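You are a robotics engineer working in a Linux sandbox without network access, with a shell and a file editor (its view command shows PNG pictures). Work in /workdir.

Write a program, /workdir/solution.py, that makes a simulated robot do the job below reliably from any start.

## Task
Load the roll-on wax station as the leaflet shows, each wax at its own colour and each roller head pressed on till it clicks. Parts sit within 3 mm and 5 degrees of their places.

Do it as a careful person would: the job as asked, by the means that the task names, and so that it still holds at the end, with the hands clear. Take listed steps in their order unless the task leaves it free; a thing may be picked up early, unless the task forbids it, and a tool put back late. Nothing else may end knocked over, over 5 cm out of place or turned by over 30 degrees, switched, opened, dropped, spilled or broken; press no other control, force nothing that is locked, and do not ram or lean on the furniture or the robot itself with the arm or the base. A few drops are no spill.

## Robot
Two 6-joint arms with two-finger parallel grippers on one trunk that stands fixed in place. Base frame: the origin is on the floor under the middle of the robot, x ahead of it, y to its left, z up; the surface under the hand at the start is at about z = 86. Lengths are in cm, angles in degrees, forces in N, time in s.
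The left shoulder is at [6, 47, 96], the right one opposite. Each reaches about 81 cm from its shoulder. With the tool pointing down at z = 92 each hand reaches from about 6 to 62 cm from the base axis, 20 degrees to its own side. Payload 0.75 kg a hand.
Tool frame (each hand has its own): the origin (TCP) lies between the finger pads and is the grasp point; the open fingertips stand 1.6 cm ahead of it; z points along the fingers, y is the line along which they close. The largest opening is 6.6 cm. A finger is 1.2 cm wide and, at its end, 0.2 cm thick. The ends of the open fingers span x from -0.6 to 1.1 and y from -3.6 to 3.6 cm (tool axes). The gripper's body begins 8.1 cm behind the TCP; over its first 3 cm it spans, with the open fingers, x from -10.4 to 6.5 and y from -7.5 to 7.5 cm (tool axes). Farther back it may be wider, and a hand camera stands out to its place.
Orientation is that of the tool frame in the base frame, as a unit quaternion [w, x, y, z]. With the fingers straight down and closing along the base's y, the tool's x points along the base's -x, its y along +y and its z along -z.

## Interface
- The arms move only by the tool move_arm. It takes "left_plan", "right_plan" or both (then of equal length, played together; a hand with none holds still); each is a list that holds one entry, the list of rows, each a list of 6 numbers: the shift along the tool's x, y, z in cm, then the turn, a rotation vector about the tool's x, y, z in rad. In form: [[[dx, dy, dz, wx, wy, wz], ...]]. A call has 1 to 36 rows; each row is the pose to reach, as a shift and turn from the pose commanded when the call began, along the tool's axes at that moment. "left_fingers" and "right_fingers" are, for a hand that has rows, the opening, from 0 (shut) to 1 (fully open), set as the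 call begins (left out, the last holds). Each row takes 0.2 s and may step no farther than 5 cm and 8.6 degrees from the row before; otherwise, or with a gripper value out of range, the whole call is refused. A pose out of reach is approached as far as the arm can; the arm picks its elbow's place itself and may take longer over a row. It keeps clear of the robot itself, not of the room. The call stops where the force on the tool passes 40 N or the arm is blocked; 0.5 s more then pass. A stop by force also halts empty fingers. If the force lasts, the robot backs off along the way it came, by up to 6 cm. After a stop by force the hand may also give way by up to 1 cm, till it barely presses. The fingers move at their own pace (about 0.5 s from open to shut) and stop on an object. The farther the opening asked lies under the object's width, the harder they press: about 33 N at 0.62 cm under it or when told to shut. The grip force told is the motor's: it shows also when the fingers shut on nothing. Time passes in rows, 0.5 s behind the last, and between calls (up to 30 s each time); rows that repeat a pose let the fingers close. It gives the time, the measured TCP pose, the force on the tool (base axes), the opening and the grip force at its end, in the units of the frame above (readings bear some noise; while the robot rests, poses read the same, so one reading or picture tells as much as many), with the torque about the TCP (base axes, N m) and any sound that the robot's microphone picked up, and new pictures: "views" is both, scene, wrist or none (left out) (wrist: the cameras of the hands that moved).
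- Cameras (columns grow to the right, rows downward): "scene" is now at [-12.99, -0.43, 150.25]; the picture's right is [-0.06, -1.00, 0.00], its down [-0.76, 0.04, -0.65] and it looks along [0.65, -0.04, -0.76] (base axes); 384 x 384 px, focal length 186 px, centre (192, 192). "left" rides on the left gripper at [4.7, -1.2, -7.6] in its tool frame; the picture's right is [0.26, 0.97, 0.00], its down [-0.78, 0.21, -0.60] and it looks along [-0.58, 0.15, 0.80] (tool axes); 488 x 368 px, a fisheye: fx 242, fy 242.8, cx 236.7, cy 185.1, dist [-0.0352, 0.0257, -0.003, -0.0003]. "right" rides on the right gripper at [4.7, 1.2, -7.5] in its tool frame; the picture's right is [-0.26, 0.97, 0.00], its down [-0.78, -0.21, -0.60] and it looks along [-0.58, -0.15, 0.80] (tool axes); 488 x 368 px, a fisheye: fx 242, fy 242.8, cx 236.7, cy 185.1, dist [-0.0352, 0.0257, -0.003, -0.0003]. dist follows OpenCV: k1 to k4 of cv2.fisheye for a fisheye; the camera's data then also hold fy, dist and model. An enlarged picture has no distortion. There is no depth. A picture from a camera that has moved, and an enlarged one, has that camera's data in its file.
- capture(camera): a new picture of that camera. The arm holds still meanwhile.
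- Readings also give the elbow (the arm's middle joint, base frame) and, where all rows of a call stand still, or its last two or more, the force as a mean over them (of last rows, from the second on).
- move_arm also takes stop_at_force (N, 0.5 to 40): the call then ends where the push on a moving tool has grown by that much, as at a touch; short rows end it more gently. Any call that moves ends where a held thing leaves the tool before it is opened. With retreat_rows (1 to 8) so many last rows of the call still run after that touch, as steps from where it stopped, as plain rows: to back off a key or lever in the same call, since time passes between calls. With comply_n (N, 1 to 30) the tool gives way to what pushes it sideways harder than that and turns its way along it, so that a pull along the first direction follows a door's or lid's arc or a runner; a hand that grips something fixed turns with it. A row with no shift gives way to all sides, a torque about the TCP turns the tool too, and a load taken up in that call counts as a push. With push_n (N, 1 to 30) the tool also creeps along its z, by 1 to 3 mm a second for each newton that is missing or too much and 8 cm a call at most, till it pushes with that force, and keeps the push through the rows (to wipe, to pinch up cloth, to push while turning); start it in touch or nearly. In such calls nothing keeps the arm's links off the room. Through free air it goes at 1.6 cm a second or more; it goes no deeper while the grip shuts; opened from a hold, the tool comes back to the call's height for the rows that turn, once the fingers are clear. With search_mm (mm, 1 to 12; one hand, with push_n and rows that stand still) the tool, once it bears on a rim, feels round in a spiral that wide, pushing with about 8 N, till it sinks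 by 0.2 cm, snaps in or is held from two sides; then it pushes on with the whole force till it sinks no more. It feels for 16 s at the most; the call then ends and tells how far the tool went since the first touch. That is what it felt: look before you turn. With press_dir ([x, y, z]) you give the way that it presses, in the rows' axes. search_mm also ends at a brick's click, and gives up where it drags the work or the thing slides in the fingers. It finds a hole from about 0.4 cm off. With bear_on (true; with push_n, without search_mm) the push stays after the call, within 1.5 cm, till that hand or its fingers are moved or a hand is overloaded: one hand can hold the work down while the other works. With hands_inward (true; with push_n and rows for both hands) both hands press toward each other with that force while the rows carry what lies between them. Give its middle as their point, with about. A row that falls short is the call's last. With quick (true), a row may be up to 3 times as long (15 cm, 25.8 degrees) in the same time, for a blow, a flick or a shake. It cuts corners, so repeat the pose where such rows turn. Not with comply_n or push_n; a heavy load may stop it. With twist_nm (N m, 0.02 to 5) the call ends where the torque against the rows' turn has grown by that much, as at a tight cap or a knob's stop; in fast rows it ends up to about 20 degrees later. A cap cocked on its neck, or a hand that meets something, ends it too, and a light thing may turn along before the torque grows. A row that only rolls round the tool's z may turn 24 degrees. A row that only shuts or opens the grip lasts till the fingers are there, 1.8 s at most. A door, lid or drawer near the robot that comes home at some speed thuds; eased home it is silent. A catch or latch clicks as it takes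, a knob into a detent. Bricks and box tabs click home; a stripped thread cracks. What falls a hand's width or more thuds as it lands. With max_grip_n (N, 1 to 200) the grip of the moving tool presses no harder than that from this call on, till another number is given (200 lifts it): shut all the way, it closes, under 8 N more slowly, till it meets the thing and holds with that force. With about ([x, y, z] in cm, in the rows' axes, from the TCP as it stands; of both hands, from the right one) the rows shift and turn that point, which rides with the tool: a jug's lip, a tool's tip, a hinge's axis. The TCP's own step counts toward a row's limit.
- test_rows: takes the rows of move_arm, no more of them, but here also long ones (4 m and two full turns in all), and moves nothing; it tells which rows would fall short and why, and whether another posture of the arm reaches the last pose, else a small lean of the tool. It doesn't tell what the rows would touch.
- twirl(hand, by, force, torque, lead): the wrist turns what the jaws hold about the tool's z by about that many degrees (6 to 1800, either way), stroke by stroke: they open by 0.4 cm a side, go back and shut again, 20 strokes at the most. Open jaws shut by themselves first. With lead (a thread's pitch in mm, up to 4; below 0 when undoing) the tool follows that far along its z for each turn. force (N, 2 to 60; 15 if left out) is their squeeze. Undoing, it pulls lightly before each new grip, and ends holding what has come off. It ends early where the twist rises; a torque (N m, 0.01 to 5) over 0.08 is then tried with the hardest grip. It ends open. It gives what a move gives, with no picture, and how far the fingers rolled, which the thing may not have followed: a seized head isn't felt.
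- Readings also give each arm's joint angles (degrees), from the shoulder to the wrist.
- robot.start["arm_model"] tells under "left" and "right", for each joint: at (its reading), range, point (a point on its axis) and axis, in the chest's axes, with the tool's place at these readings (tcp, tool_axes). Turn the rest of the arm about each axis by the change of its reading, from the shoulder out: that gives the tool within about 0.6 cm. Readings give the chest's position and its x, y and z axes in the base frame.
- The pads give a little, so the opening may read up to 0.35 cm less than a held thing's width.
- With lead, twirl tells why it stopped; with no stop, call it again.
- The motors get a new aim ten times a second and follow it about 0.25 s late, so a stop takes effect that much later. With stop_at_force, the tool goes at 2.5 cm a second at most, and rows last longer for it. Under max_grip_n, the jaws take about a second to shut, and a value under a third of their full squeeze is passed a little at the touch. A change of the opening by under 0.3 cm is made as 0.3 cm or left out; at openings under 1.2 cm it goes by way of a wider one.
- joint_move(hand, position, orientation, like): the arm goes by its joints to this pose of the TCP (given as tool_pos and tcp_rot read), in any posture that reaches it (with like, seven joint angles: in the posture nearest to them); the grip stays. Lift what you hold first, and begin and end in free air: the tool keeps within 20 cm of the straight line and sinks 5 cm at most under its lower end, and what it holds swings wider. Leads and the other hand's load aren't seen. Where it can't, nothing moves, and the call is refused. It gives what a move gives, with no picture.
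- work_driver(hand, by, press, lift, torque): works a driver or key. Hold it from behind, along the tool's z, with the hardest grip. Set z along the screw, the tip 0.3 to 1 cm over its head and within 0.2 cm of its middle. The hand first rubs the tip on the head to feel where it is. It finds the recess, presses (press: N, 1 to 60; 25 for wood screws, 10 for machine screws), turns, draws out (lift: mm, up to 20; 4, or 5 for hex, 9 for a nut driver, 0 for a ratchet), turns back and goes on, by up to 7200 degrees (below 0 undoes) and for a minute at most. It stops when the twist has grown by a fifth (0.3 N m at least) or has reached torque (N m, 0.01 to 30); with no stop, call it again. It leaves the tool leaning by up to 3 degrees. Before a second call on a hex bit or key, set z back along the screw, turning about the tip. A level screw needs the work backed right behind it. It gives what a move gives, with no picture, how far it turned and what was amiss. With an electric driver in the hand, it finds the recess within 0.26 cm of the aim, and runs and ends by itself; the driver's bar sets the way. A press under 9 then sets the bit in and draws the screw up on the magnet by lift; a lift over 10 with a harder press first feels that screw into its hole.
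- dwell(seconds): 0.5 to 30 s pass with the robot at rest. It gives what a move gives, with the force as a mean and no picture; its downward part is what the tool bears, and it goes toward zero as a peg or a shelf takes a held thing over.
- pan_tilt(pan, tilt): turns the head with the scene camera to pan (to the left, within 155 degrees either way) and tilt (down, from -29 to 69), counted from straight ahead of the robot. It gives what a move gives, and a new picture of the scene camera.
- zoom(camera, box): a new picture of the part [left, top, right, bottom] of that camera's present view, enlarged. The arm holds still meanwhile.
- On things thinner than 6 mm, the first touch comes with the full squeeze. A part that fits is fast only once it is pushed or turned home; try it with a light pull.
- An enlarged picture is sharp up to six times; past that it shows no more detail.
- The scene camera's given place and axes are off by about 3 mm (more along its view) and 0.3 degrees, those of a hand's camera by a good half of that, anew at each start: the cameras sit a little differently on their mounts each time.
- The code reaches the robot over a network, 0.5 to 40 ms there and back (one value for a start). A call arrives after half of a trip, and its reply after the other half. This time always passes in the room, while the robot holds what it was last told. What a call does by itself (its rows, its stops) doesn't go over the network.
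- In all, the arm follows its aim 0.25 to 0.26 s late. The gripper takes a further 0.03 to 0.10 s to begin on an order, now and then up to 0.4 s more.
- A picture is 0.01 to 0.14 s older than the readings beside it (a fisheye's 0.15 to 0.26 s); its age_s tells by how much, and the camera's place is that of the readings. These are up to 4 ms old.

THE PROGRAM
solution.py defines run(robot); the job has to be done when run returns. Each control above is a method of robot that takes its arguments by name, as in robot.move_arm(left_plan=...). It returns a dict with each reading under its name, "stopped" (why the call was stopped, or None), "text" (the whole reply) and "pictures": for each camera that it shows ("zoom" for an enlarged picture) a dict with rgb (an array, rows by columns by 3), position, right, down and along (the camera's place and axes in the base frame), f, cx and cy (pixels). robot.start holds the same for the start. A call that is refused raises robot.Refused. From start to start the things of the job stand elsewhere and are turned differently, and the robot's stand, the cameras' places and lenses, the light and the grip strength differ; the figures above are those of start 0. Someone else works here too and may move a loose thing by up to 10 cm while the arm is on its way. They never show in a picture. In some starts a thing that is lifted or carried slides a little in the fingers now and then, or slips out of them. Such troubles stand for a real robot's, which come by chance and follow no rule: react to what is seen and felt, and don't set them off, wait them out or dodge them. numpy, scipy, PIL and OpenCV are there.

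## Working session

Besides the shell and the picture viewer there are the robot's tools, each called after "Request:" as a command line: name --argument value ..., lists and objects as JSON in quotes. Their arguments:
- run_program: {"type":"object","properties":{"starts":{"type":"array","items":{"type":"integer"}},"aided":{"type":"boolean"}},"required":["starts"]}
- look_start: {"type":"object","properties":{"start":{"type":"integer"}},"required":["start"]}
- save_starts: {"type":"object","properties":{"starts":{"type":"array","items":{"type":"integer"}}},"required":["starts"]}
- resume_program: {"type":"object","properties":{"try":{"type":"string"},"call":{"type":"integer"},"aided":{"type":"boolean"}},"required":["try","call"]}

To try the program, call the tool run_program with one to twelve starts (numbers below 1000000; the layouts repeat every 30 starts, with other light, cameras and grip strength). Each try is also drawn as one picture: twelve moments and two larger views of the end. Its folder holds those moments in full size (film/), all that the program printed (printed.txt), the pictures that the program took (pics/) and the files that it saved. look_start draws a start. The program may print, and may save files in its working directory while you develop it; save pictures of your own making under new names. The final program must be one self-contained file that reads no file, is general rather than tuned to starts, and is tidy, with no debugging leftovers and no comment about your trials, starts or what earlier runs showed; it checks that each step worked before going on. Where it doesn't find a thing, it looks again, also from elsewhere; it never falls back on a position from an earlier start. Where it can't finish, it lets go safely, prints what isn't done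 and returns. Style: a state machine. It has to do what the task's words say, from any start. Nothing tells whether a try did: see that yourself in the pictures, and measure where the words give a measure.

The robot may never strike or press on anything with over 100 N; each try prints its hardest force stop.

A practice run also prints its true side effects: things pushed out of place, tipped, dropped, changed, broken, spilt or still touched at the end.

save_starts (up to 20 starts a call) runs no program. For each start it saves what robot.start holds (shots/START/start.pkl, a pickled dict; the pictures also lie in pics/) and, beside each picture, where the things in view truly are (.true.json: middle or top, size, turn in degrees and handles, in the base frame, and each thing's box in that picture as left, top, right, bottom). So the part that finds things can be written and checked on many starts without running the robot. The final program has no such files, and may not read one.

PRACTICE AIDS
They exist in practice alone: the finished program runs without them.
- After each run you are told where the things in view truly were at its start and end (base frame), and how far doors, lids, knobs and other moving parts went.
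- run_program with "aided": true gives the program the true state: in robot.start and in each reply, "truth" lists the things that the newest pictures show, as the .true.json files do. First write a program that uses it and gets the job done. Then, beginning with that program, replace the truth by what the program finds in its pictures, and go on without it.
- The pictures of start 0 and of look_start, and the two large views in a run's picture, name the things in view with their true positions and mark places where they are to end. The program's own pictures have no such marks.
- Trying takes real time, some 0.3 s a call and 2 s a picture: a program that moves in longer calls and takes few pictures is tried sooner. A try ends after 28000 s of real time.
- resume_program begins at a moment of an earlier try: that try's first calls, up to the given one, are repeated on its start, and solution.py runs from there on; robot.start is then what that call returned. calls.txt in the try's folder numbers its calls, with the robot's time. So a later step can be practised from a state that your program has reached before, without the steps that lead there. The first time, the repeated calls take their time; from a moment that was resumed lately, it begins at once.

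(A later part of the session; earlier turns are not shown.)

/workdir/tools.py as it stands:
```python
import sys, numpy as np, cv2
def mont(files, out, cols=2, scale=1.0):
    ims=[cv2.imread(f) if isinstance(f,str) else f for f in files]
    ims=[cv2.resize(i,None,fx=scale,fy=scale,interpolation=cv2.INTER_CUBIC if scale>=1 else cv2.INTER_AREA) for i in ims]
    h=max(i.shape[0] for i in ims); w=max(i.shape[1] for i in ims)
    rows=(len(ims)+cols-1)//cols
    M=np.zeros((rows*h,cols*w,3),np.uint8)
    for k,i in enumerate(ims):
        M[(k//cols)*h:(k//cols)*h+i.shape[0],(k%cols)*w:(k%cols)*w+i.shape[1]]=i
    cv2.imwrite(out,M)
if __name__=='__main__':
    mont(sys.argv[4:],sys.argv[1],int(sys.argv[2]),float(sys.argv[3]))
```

View /workdir/v/a.png

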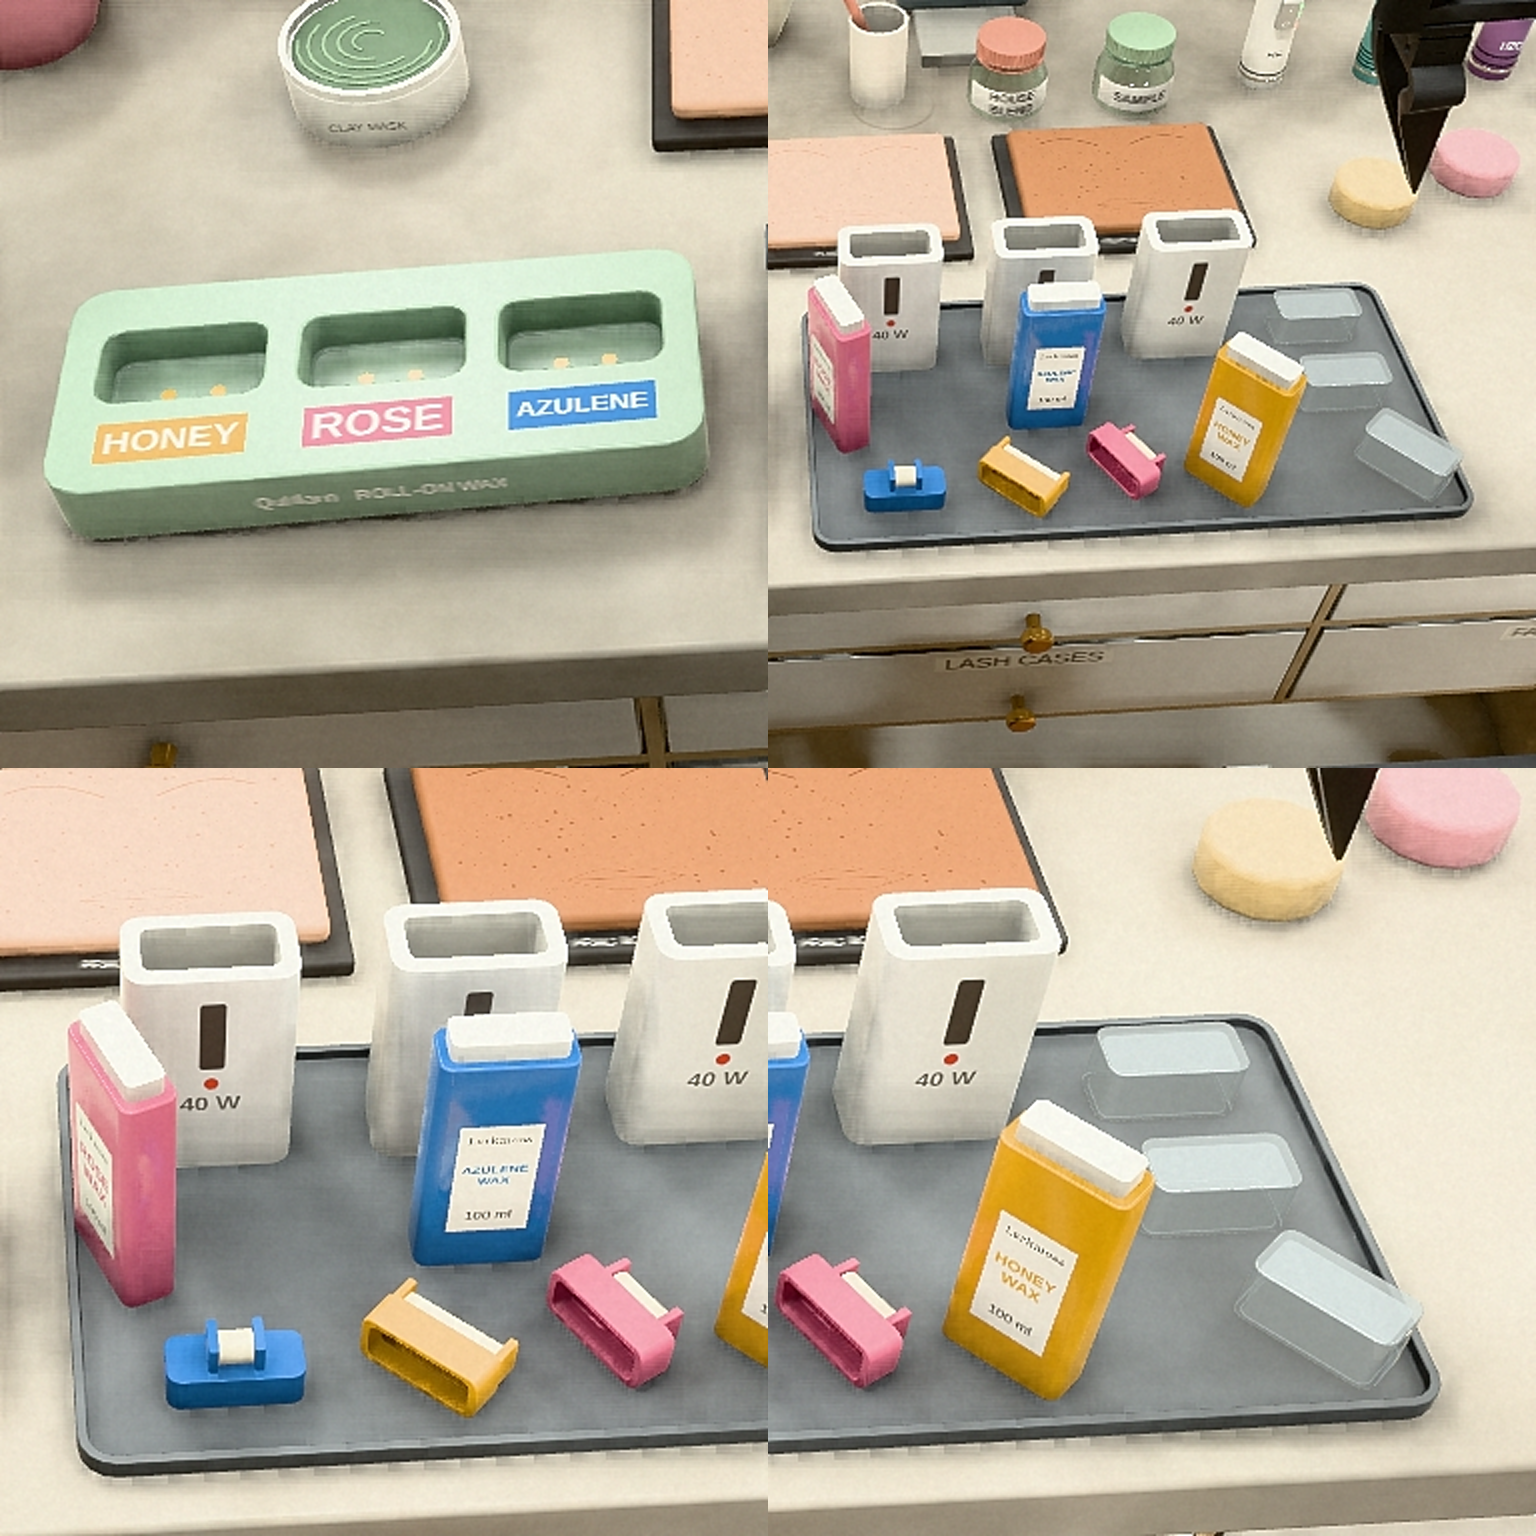

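View /workdir/v/b.png

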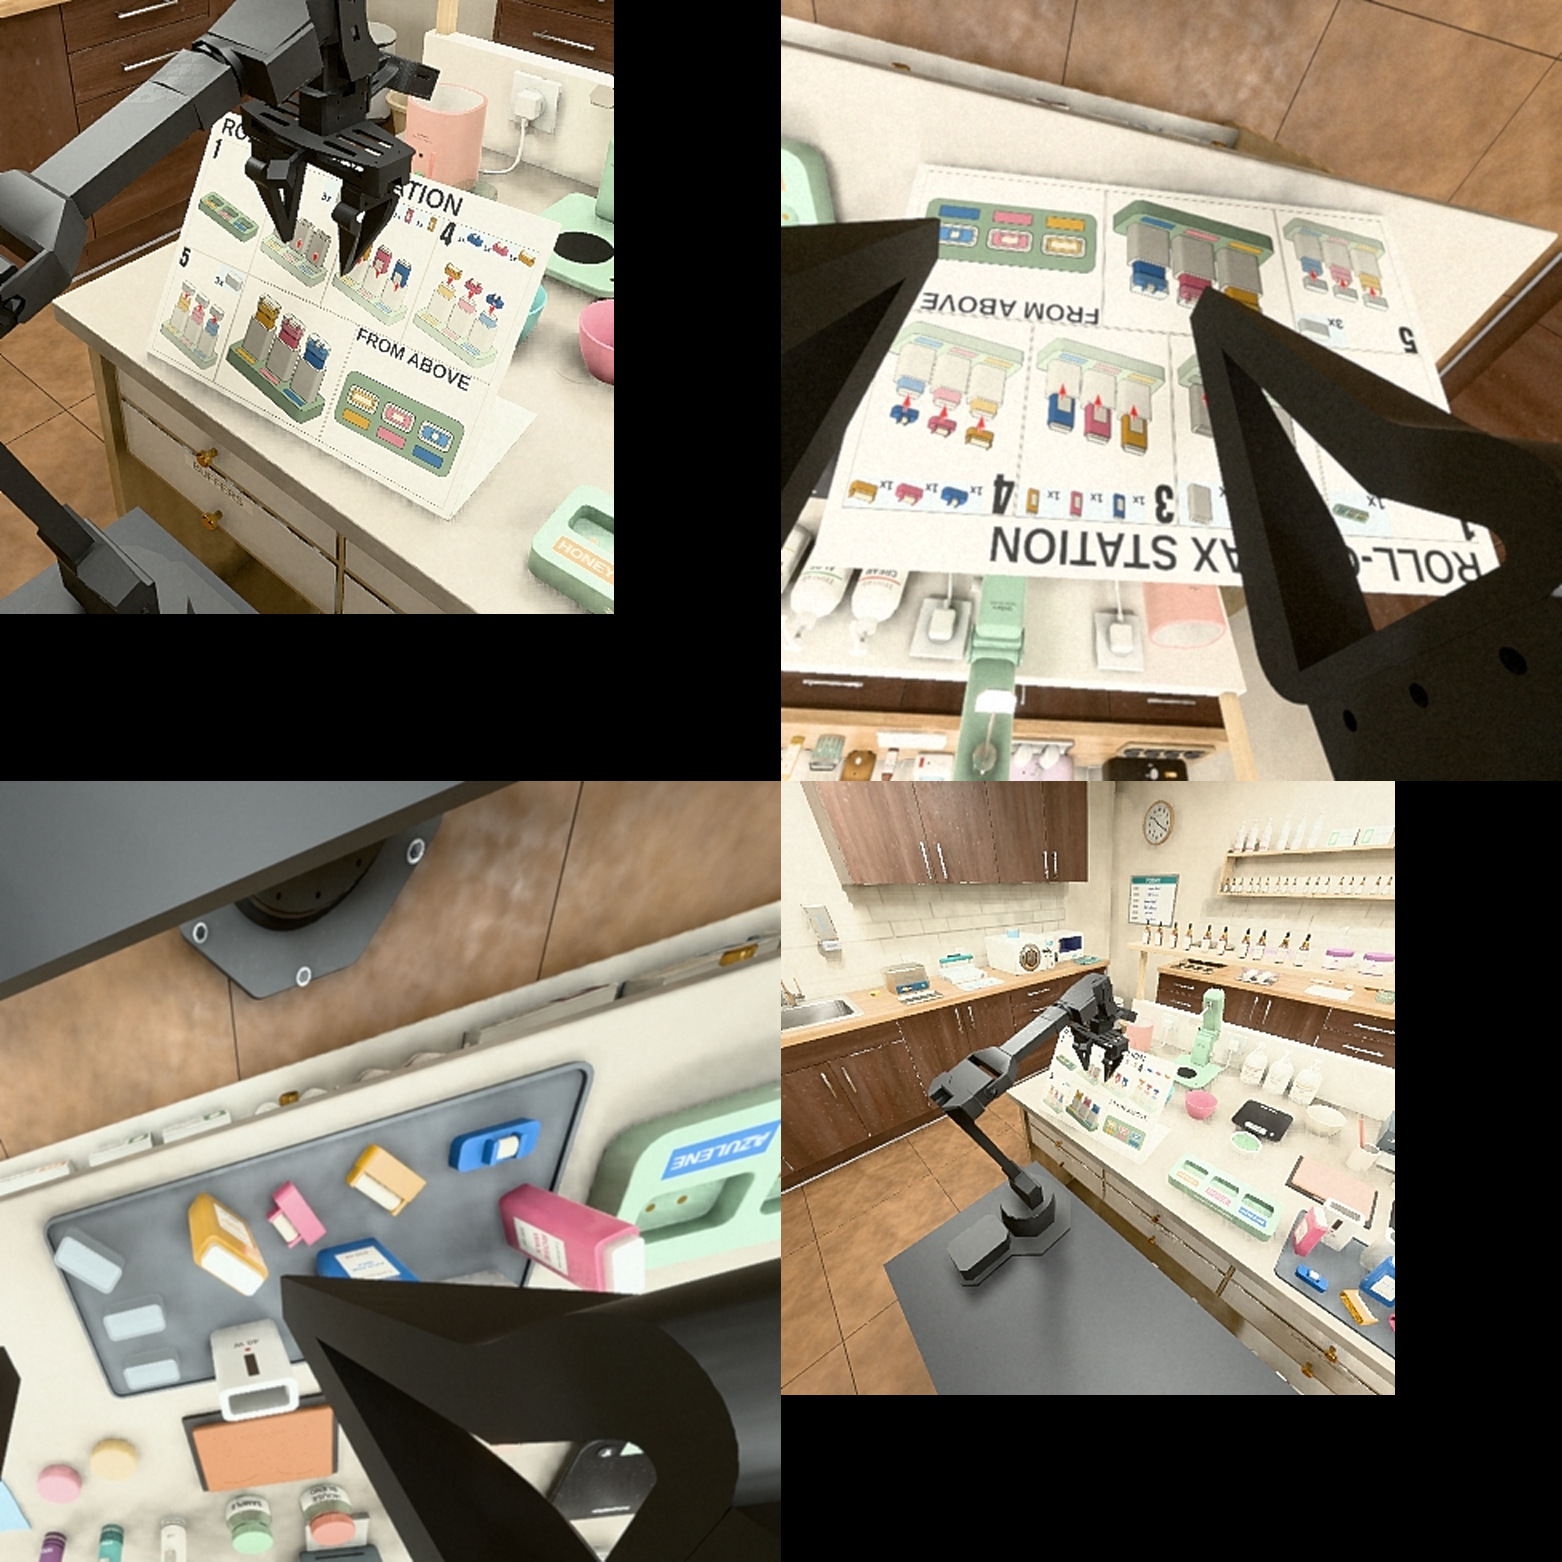

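```bash
cd /workdir; cat > solution.py <<'EOF'
import numpy as np
from PIL import Image
def run(robot):
    def z(name, box, cam='scene'):
        r = robot.zoom(camera=cam, box=box)
    rows=[[0,-3*i,-1.0*i,0,0,0] for i in range(1,13)]
    r=robot.move_arm(left_plan=[rows])
    print(r['text'])
    r = robot.pan_tilt(pan=45, tilt=35)
    z('leaf',[155,150,260,255])
    z('leaf',[160,150,210,200])
    z('leaf',[200,160,255,215])
    z('leaf',[155,180,205,230])
    z('leaf',[195,195,245,245])
EOF
python3 - <<'EOF'
import json,pickle
for s in range(20):
    th={}
    L=[]
    for c in ['scene','left','right']:
        for t in json.load(open(f'/workdir/shots/{s}/pics/000_{c}.true.json'))['things']:
            th[(t['name'],tuple(t['centre']))]=t
    d=pickle.load(open(f'/workdir/shots/{s}/start.pkl','rb'))
    print('---',s,d['left_tool_pos'],d['right_tool_pos'],d['head pan, tilt'],d['pictures']['scene']['position'])
    for k in sorted(th):
        t=th[k]
        if any(w in t['name'] for w in ['wax','heater','head','cover']):
            print('  ',t['name'][:16].ljust(16),t['centre'],t['yaw'],t['tilt'], t['size'] if s==0 or 'dock' in t['name'] or 'tray' in t['name'] else '')
    if s>5: break
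EOF
```

```text
--- 0 [30.07, 46.99, 115.67] [28.61, -30.48, 117.32] [-3.2, 49.8] [-12.99  -0.43 150.25]
   azulene wax refi [41.9, -16.6, 92.0] -90.0 0 [5.0, 2.2, 11.2]
   blue roller head [35.8, -6.8, 87.8] -90.0 0 [5.0, 2.2, 2.8]
   cartridge heater [48.4, -16.6, 91.3] -90.0 0 [6.5, 3.7, 9.8]
   cartridge heater [48.4, -6.8, 91.3] -90.0 0 [6.5, 3.7, 9.8]
   cartridge heater [48.5, -26.4, 91.3] -90.0 0 [6.5, 3.7, 9.8]
   dust cover       [36.2, -38.5, 87.7] 42.0 0 [5.6, 2.8, 2.6]
   dust cover       [42.5, -36.2, 87.7] -90.0 0 [5.6, 2.8, 2.6]
   dust cover       [48.7, -36.2, 87.7] -90.0 0 [5.6, 2.8, 2.6]
   honey wax refill [36.0, -27.0, 92.0] 43.0 0 [5.0, 2.2, 11.2]
   pink roller head [37.2, -21.2, 87.5] 30.0 90 [5.0, 2.2, 2.8]
   rose wax refill  [42.1, -3.2, 92.0] 22.0 0 [5.0, 2.2, 11.2]
   wax heater dock  [42.2, 14.7, 87.7] -88.0 0 [25.6, 10.8, 3.4]
   wax station leaf [43.5, 57.0, 99.3] -84.0 0 [42.0, 19.3, 26.5]
   waxing parts tra [42.4, -21.5, 86.4] -90.0 0 [41.0, 20.5, 0.9]
   yellow roller he [36.2, -14.3, 87.5] 47.0 90 [5.0, 2.2, 2.8]
--- 1 [31.48, 16.0, 108.24] [26.86, -10.59, 110.5] [7.2, 55.9] [-13.63   0.89 149.46]
   azulene wax refi [39.2, -5.0, 92.0] -141.0 0 
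   blue roller head [33.6, 7.3, 87.8] -92.0 0 
   cartridge heater [45.5, -12.7, 91.3] -92.0 0 
   cartridge heater [45.9, -2.9, 91.3] -92.0 0 
   cartridge heater [46.0, 8.4, 91.3] -115.0 0 
   dust cover       [32.9, -22.1, 87.7] -92.0 0 
   dust cover       [39.2, -19.5, 87.7] 168.0 0 
   dust cover       [43.0, -24.7, 87.7] -7.0 0 
   honey wax refill [39.0, -12.5, 92.0] -92.0 0 
   pink roller head [32.9, -12.2, 87.8] -92.0 0 
   rose wax refill  [39.7, 7.1, 92.0] -92.0 0 
   wax heater dock  [42.1, 28.5, 87.7] -101.0 0 [25.6, 10.8, 3.4]
   waxing parts tra [39.7, -7.6, 86.4] -92.0 0 [41.0, 20.5, 0.9]
   yellow roller he [33.3, -2.5, 87.8] -92.0 0 
--- 2 [27.78, 7.93, 108.25] [30.14, -74.18, 109.63] [1.0, 53.1] [-1.330e+01  1.300e-01  1.498e+02]
   azulene wax refi [42.9, -7.1, 92.0] -87.0 0 
   blue roller head [37.3, 5.3, 87.5] 26.0 90 
   cartridge heater [48.8, 3.0, 91.3] -87.0 0 
   cartridge heater [49.4, -6.7, 91.3] -87.0 0 
   cartridge heater [50.0, -16.5, 91.3] -87.0 0 
   dust cover       [38.1, -29.7, 87.7] -16.0 0 
   dust cover       [44.6, -26.7, 87.7] -87.0 0 
   dust cover       [50.8, -26.3, 87.7] -87.0 0 
   honey wax refill [43.5, -16.9, 92.0] -87.0 0 
   pink roller head [37.6, -15.8, 87.5] 86.0 90 
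   rose wax refill  [42.3, 2.6, 92.0] -87.0 0 
   wax heater dock  [46.5, 26.3, 87.7] -85.0 0 [25.6, 10.8, 3.4]
   waxing parts tra [43.7, -12.0, 86.4] -87.0 0 [41.0, 20.5, 0.9]
   yellow roller he [36.8, -7.5, 87.8] -87.0 0 
--- 3 [26.46, 11.67, 112.08] [27.2, -9.68, 108.2] [9.9, 53.0] [-13.4    1.28 149.82]
   azulene wax refi [37.9, -0.9, 92.0] -87.0 0 
   blue roller head [31.2, 8.6, 87.8] -87.0 0 
   cartridge heater [43.8, 9.3, 91.3] -87.0 0 
   cartridge heater [44.4, -0.5, 91.3] -87.0 0 
   cartridge heater [44.9, -10.3, 91.3] -87.0 0 
   dust cover       [34.2, -22.1, 87.7] -73.0 0 
   dust cover       [39.5, -20.4, 87.7] -87.0 0 
   dust cover       [45.7, -20.1, 87.7] -87.0 0 
   honey wax refill [38.5, -8.5, 92.0] -90.0 0 
   pink roller head [33.1, -13.2, 87.5] -143.0 90 
   rose wax refill  [37.0, 4.5, 92.0] -5.0 0 
   wax heater dock  [37.3, 30.7, 87.7] -96.0 0 [25.6, 10.8, 3.4]
   waxing parts tra [38.7, -5.7, 86.4] -87.0 0 [41.0, 20.5, 0.9]
   yellow roller he [30.9, -3.3, 87.5] 102.0 90 
--- 4 [27.94, 7.08, 108.25] [35.13, -22.61, 108.35] [6.1, 44.1] [-12.54   0.88 151.03]
   azulene wax refi [32.4, -8.6, 92.0] -91.0 0 
   blue roller head [26.1, 3.3, 87.5] 41.0 90 
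   cartridge heater [38.7, -18.5, 91.3] -91.0 0 
   cartridge heater [38.9, -7.3, 91.3] 150.0 0 
   cartridge heater [39.0, 1.0, 91.3] -91.0 0 
   dust cover       [26.3, -28.1, 87.7] -91.0 0 
   dust cover       [32.5, -28.2, 87.7] -91.0 0 
   dust cover       [38.7, -28.4, 87.7] -91.0 0 
   honey wax refill [32.2, -18.4, 92.0] -91.0 0 
   pink roller head [27.1, -16.2, 87.5] 171.0 90 
   rose wax refill  [32.5, 1.2, 92.0] -91.0 0 
   wax heater dock  [32.0, 24.7, 87.7] 89.0 0 [25.6, 10.8, 3.4]
   waxing parts tra [32.8, -13.5, 86.4] -91.0 0 [41.0, 20.5, 0.9]
   yellow roller he [26.3, -6.3, 87.5] 175.0 90 
--- 5 [28.51, 4.54, 108.13] [28.52, -30.65, 117.49] [-4.1, 56.9] [-13.72  -0.51 149.32]
   azulene wax refi [32.0, -14.8, 92.0] -91.0 0 
   blue roller head [26.7, -1.6, 87.5] 165.0 90 
   cartridge heater [38.3, -24.7, 91.3] -91.0 0 
   cartridge heater [38.5, -14.9, 91.3] -91.0 0 
   cartridge heater [38.8, -5.1, 91.3] -91.0 0 
   dust cover       [25.9, -34.2, 87.7] -91.0 0 
   dust cover       [32.1, -34.4, 87.7] -91.0 0 
   dust cover       [38.3, -34.5, 87.7] -91.0 0 
   honey wax refill [31.8, -24.6, 92.0] -91.0 0 
   pink roller head [25.7, -24.4, 87.8] -91.0 0 
   rose wax refill  [32.6, -3.2, 92.0] 76.0 0 
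   wax heater dock  [32.9, 20.7, 87.7] -108.0 0 [25.6, 10.8, 3.4]
   waxing parts tra [32.4, -19.7, 86.4] -91.0 0 [41.0, 20.5, 0.9]
   yellow roller he [26.3, -17.4, 87.5] 54.0 90 
--- 6 [29.94, 18.9, 108.32] [27.63, -8.12, 108.17] [5.9, 42.2] [-12.39   0.87 151.31]
   azulene wax refi [38.6, -2.1, 92.0] -55.0 0 
   blue roller head [33.3, 9.6, 87.8] -93.0 0 
   cartridge heater [44.7, -10.7, 91.3] -93.0 0 
   cartridge heater [45.3, -0.9, 91.3] -93.0 0 
   cartridge heater [45.9, 8.9, 91.3] -93.0 0 
   dust cover       [32.0, -19.7, 87.7] -93.0 0 
   dust cover       [38.2, -20.1, 87.7] -93.0 0 
   dust cover       [43.8, -21.9, 87.7] -90.0 0 
   honey wax refill [38.7, -13.2, 92.0] -57.0 0 
   pink roller head [32.5, -12.8, 87.5] 64.0 90 
   rose wax refill  [39.3, 7.9, 92.0] 177.0 0 
   wax heater dock  [41.8, 34.5, 87.7] -75.0 0 [25.6, 10.8, 3.4]
   waxing parts tra [39.0, -5.4, 86.4] -93.0 0 [41.0, 20.5, 0.9]
   yellow roller he [31.3, -2.8, 87.6] -61.0 90 
```

Request:
run_program --starts '[0]'

```text
start 0: the program ran to its end; ended at 4 s after 7 calls; force stops 0; side effects: none; picture: runs/004_start0/film.png
truly, at the start (base frame, cm): wax heater dock middle [42.2, 14.7, 87.7], turned -88.0 degrees; cartridge heater middle [48.4, -6.8, 91.3], turned -90.0 degrees; honey wax refill middle [36.0, -27.0, 92.0], turned 43.0 degrees; dust cover middle [36.2, -38.5, 87.7], turned 42.0 degrees; cartridge heater middle [48.4, -16.6, 91.3], turned -90.0 degrees; rose wax refill middle [42.1, -3.2, 92.0], turned 22.0 degrees; dust cover middle [42.5, -36.2, 87.7], turned -90.0 degrees; cartridge heater middle [48.5, -26.4, 91.3], turned -90.0 degrees; azulene wax refill middle [41.9, -16.6, 92.0], turned -90.0 degrees; dust cover middle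 [48.7, -36.2, 87.7], turned -90.0 degrees; yellow roller head middle [36.2, -14.3, 87.5], turned 47.0 degrees; pink roller head middle [37.2, -21.2, 87.5], turned 30.0 degrees; blue roller head middle [35.8, -6.8, 87.8], turned -90.0 degrees; wax station leaflet middle [43.5, 57.0, 99.3], turned -84.0 degrees; waxing parts tray middle [42.4, -21.5, 86.4], turned -90.0 degrees; mask bowl middle [65.0, 49.0, 89.1], turned 90.0 degrees
truly, at the end (base frame, cm): wax heater dock middle [42.2, 14.7, 87.7], turned -88.0 degrees; cartridge heater middle [48.4, -6.8, 91.3], turned -90.0 degrees; honey wax refill middle [36.0, -27.0, 92.0], turned 43.0 degrees; dust cover middle [36.2, -38.5, 87.7], turned 42.0 degrees; cartridge heater middle [48.4, -16.6, 91.3], turned -90.0 degrees; rose wax refill middle [42.1, -3.2, 92.0], turned 22.0 degrees; dust cover middle [42.5, -36.2, 87.7], turned -90.0 degrees; cartridge heater middle [48.5, -26.4, 91.3], turned -90.0 degrees; azulene wax refill middle [41.9, -16.6, 92.0], turned -90.0 degrees; dust cover middle [48.7, -36.2, 87.7], turned -90.0 degrees; yellow roller head middle [36.2, -14.3, 87.5], turned 47.0 degrees; pink roller head middle [37.2, -21.2, 87.5], turned 30.0 degrees; blue roller head middle [35.8, -6.8, 87.8], turned -90.0 degrees; waxing parts tray middle [42.4, -21.5, 86.4], turned -90.0 degrees; wax station leaflet middle [43.5, 57.0, 99.3], turned -84.0 degrees
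time_s: 2.2
left_tool_pos: [30.19, 25.05, 122.69]
left_tcp_rot: [-0.005, -0.001, 1.0, 0.003]
left_contact_force: [-8.7, 8.1, -13.9]
left_moment: [-0.26, -0.14, -0.07]
left_grip_width: 6.59
left_gripper_force: 0.1
left_joint angles: [42.1, 4.6, 0.0, 50.3, 0.2, 125.7, 42.3]
left_elbow: [12.19, 41.4, 125.4]
left hand out of reach, approached as far as the arm can: row 8 (row 8: joint 5 at its end (1 is at the shoulder); short by 2.2 cm and 0.0 degrees)
right_tool_pos: [28.61, -30.49, 117.33]
right_tcp_rot: [-0.005, -0.001, 1.0, -0.003]
right_contact_force: [-1.6, -1.1, -2.3]
right_moment: [0.04, -0.22, -0.01]
right_grip_width: 6.59
right_gripper_force: 0.0
right_joint angles: [36.0, -10.8, 0.0, 79.9, 0.2, 111.7, 36.0]
right_elbow: [6.21, -46.89, 126.6]
left joints allow a turn about the tool's z of: [210.0, -130.0]
chest position: [-0.02, -0.01, 95.98]
chest axes: [[1.0, 0.0, 0.0], [0.0, 1.0, 0.0], [0.0, 0.0, 1.0]]
head pan, tilt: [-3.2, 49.8]
```

```bash
cd /workdir; python3 tools.py v/a.png 2 2 $(ls runs/004_start0/pics/*zoom*.png | tail -4); python3 tools.py v/b.png 1 3 $(ls runs/004_start0/pics/*zoom*.png | head -1)
```

```text
(no output)
```

View /workdir/v/a.png

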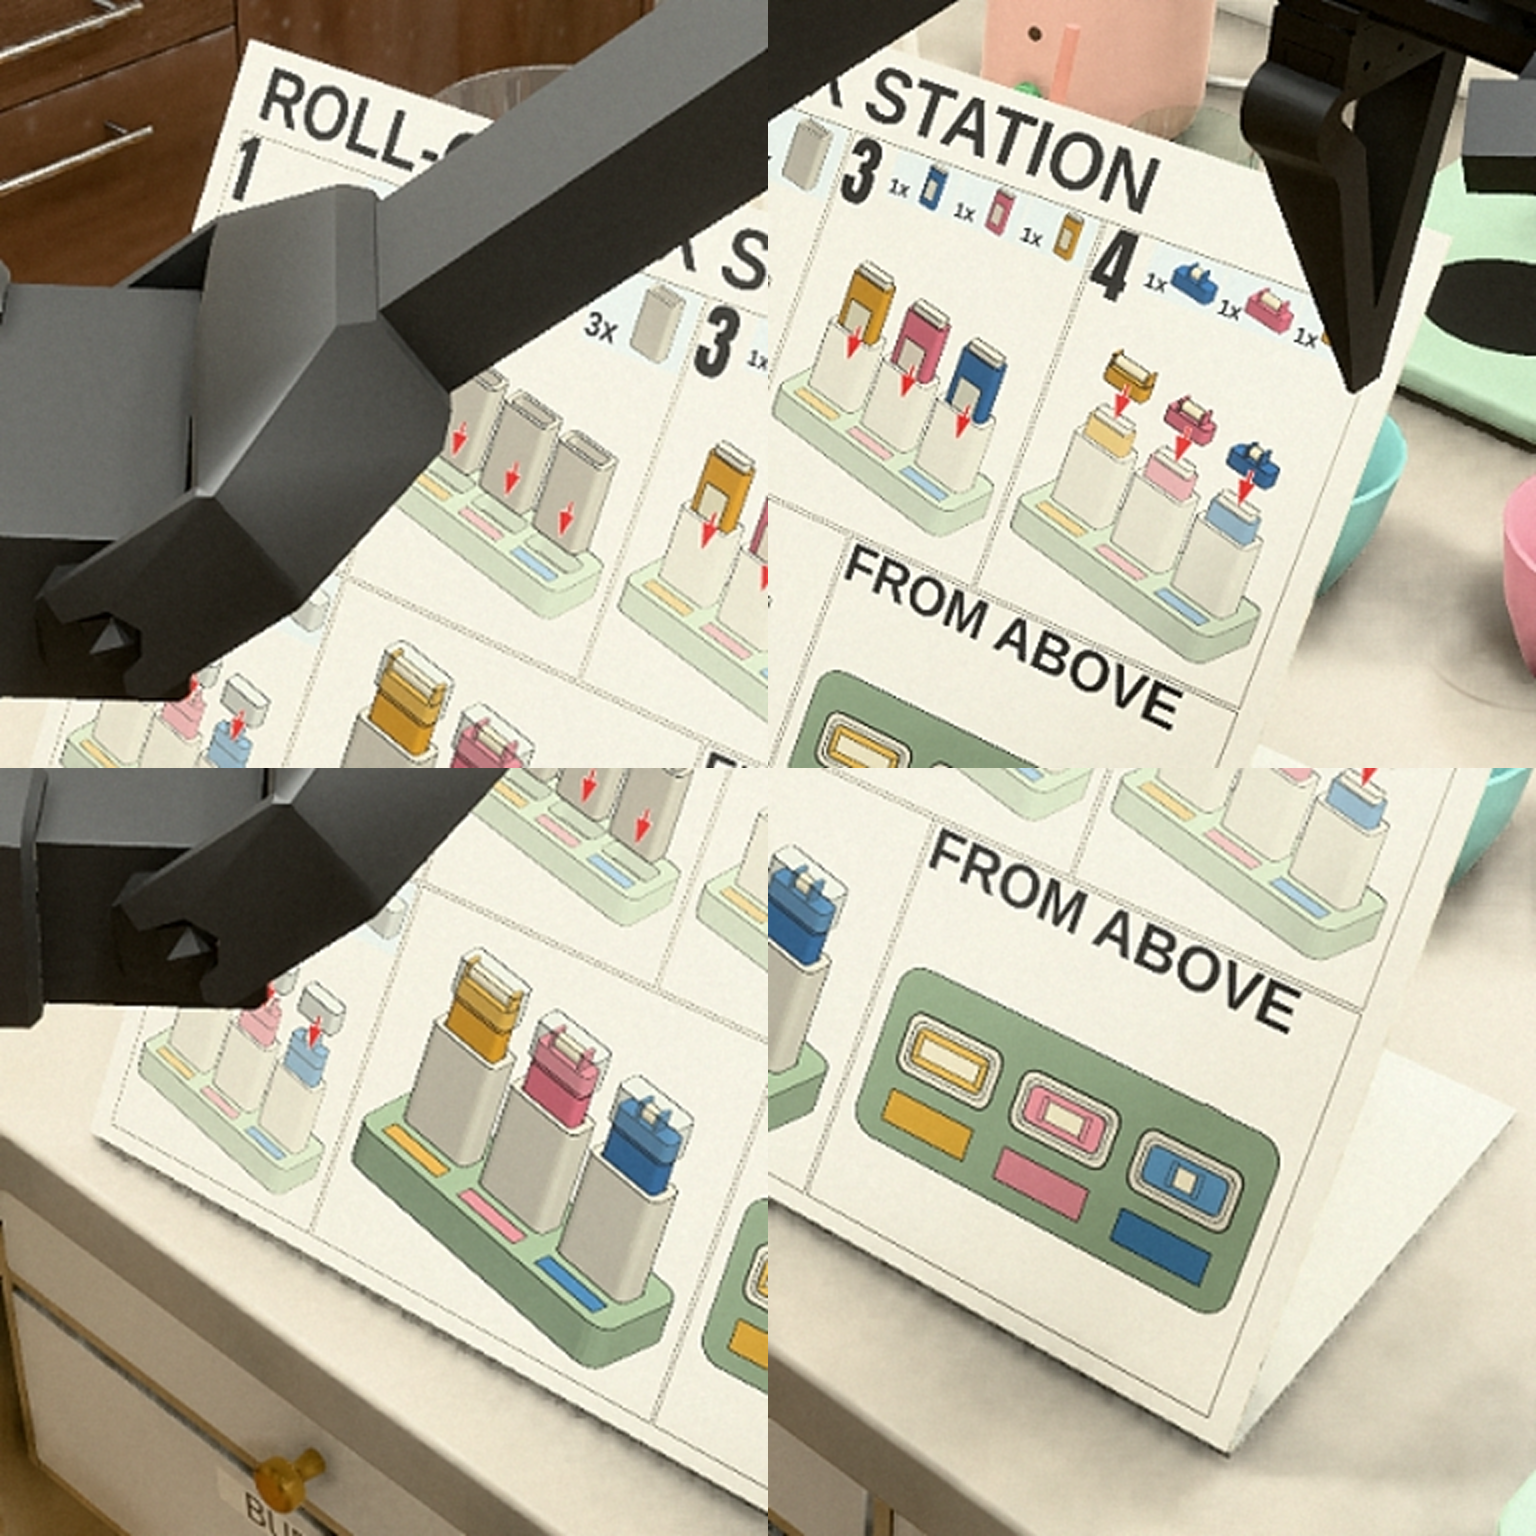

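```bash
cd /workdir; cat > layouts.py <<'EOF'
import json,pickle,numpy as np,cv2
def things(s):
    th={}
    for c in ['scene','left','right']:
        for t in json.load(open(f'/workdir/shots/{s}/pics/000_{c}.true.json'))['things']:
            th[(t['name'],tuple(t['centre']))]=t
    return list(th.values())
if __name__=='__main__':
    from tools import mont
    ims=[]
    for s in range(20):
        S=3.6
        im=np.full((200,500,3),255,np.uint8)
        def P(x,y): return (int((80-y)*S*16),int((70-x)*S*16))
        n=0
        for t in things(s):
            c=t['centre'];a=np.radians(t['yaw']);sz=list(t['size'])
            if t['tilt']>45: sz[1]=sz[2]
            u=np.array([np.cos(a),np.sin(a)]);v=np.array([-u[1],u[0]])
            pts=np.array([P(*(np.array(c[:2])+i*u*sz[0]/2+j*v*sz[1]/2)) for i,j in [(1,1),(1,-1),(-1,-1),(-1,1)]],np.int32)
            nm=t['name']
            col=(0,160,220) if 'honey' in nm or 'yellow' in nm else (180,80,240) if 'rose' in nm or 'pink' in nm else (220,100,0) if 'azul' in nm or 'blue' in nm else (0,160,0) if 'dock' in nm else (0,0,0) if 'heater' in nm else (160,160,160)
            if 'refill' in nm: cv2.fillPoly(im,[pts],col,cv2.LINE_AA,4)
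            else: cv2.polylines(im,[pts],True,col,2 if t['tilt']>45 else 1,cv2.LINE_AA,4)
            if 'dock' in nm: cv2.line(im,P(*c[:2]),P(*(np.array(c[:2])-v*8)),col,1,cv2.LINE_AA,4)
            if t['tilt']>5 and 'head' not in nm: print(s,nm,t['tilt'])
            if any(w in nm for w in ['refill','cartridge','head','cover']): n+=1
            if 'dock' in nm or 'tray' in nm or 'leaflet' in nm: print(s,nm[:12],c,t['yaw'],end=' | ')
        print(n)
        cv2.line(im,P(20,0),P(70,0),(200,200,200),1,cv2.LINE_AA,4)
        cv2.putText(im,str(s),(5,195),0,0.6,(0,0,0),1)
        cv2.rectangle(im,(0,0),(499,199),(0,0,0),1)
        ims.append(im)
    mont(ims,'v/a.png',3,1.0)
EOF
python3 layouts.py
```

```text
0 wax heater d [42.2, 14.7, 87.7] -88.0 | 0 wax station  [43.5, 57.0, 99.3] -84.0 | 0 waxing parts [42.4, -21.5, 86.4] -90.0 | 12
1 wax heater d [42.1, 28.5, 87.7] -101.0 | 1 waxing parts [39.7, -7.6, 86.4] -92.0 | 12
2 wax heater d [46.5, 26.3, 87.7] -85.0 | 2 waxing parts [43.7, -12.0, 86.4] -87.0 | Traceback (most recent call last):
  File "/workdir/layouts.py", line 17, in <module>
    c=t['centre'];a=np.radians(t['yaw']);sz=list(t['size'])
                               ~^^^^^^^
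KeyError: 'yaw'
```

View /workdir/v/a.png

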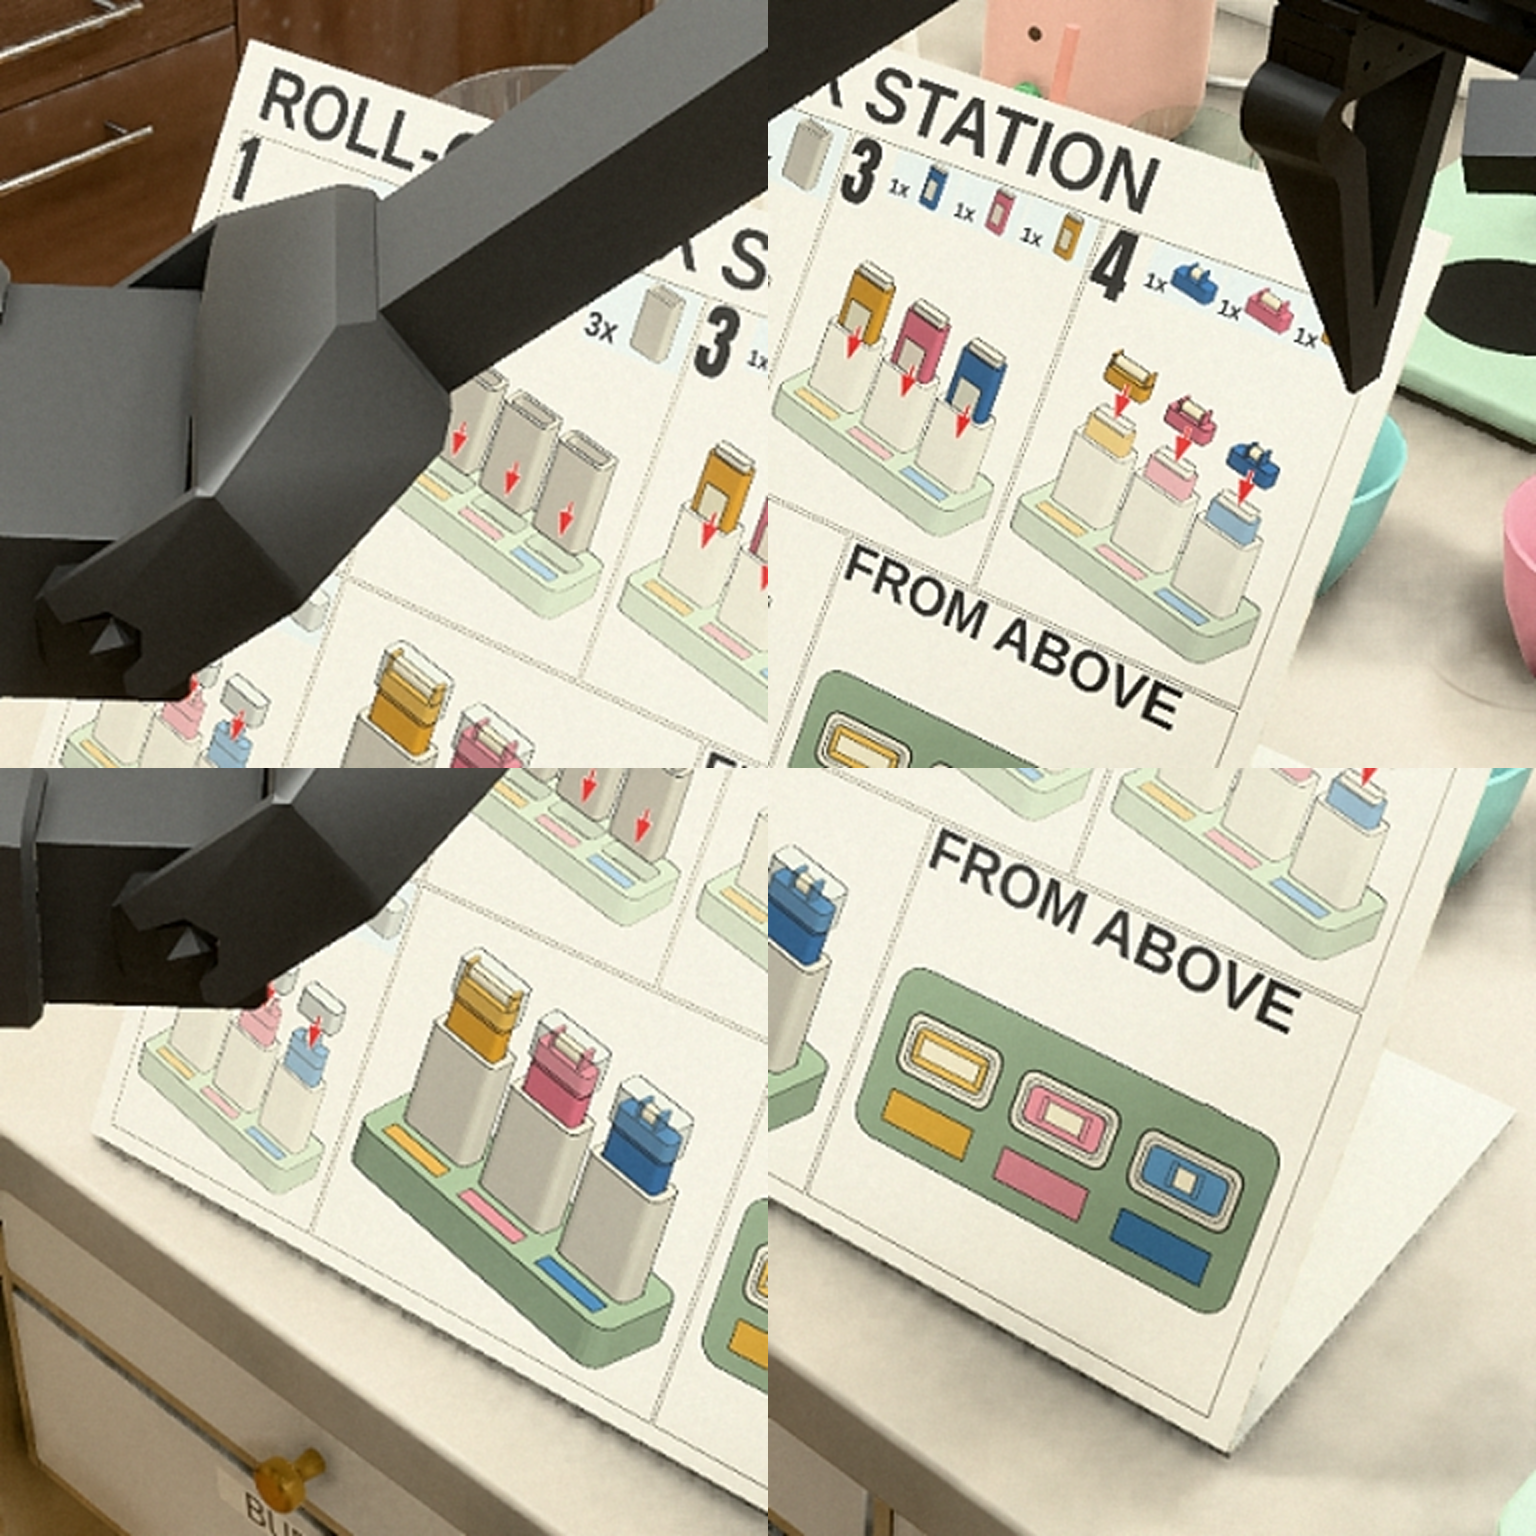

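View /workdir/runs/004_start0/film.png

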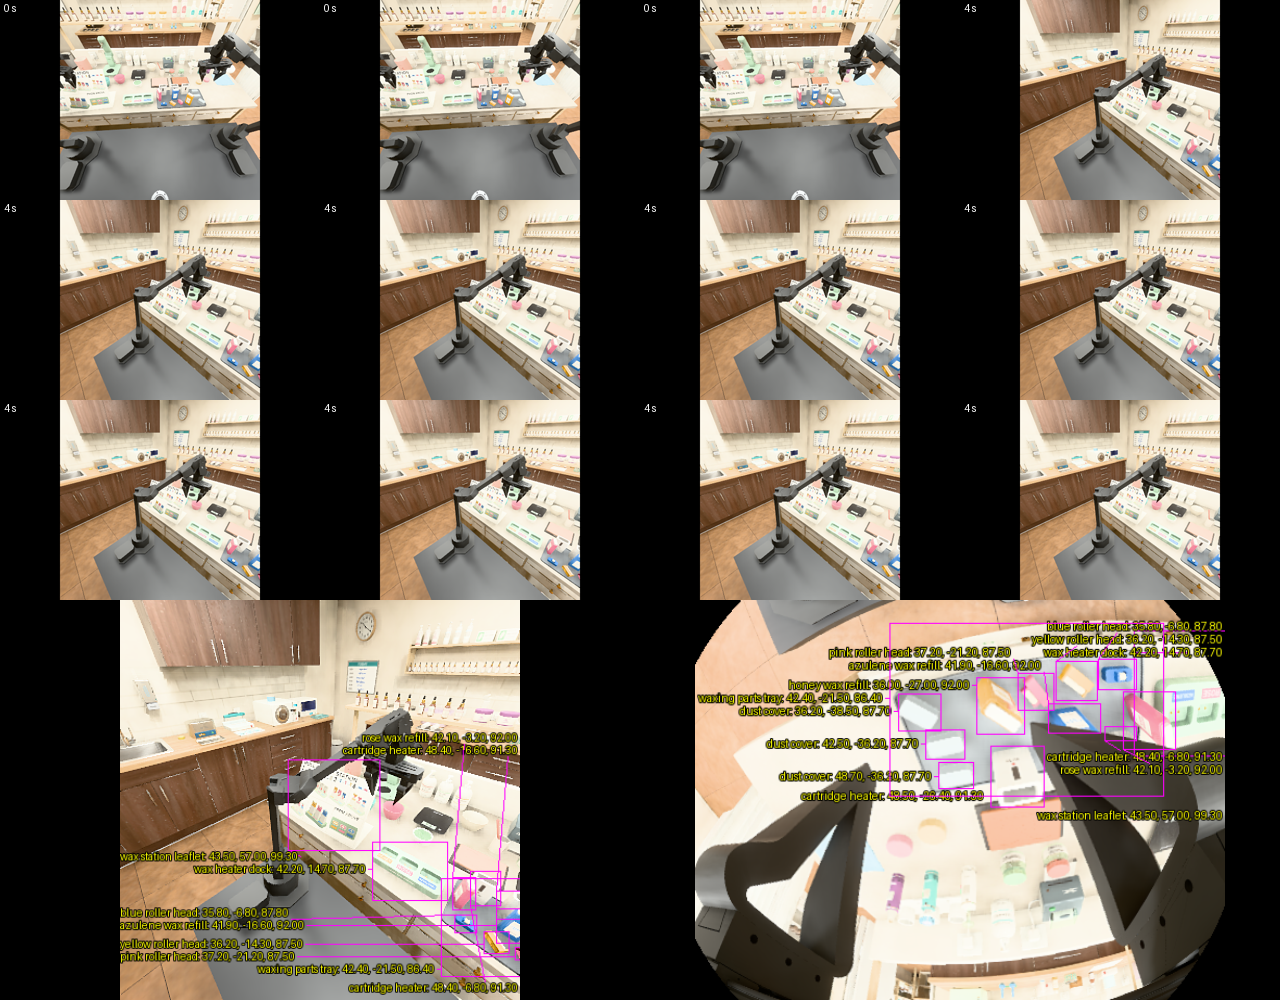

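```bash
cd /workdir; sed -i "s/a=np.radians(t\['yaw'\])/t.setdefault('yaw',0);t.setdefault('tilt',0);a=np.radians(t['yaw'])/" layouts.py; python3 layouts.py | sed 's/wax heater d/dock/;s/waxing parts/tray/;s/wax station /leaf/'
```

```text
0 dock [42.2, 14.7, 87.7] -88.0 | 0 leaf [43.5, 57.0, 99.3] -84.0 | 0 tray [42.4, -21.5, 86.4] -90.0 | 12
1 dock [42.1, 28.5, 87.7] -101.0 | 1 tray [39.7, -7.6, 86.4] -92.0 | 12
2 dock [46.5, 26.3, 87.7] -85.0 | 2 tray [43.7, -12.0, 86.4] -87.0 | Traceback (most recent call last):
  File "/workdir/layouts.py", line 17, in <module>
    c=t['centre'];t.setdefault('yaw',0);t.setdefault('tilt',0);a=np.radians(t['yaw']);sz=list(t['size'])
                                                                                              ~^^^^^^^^
KeyError: 'size'
```

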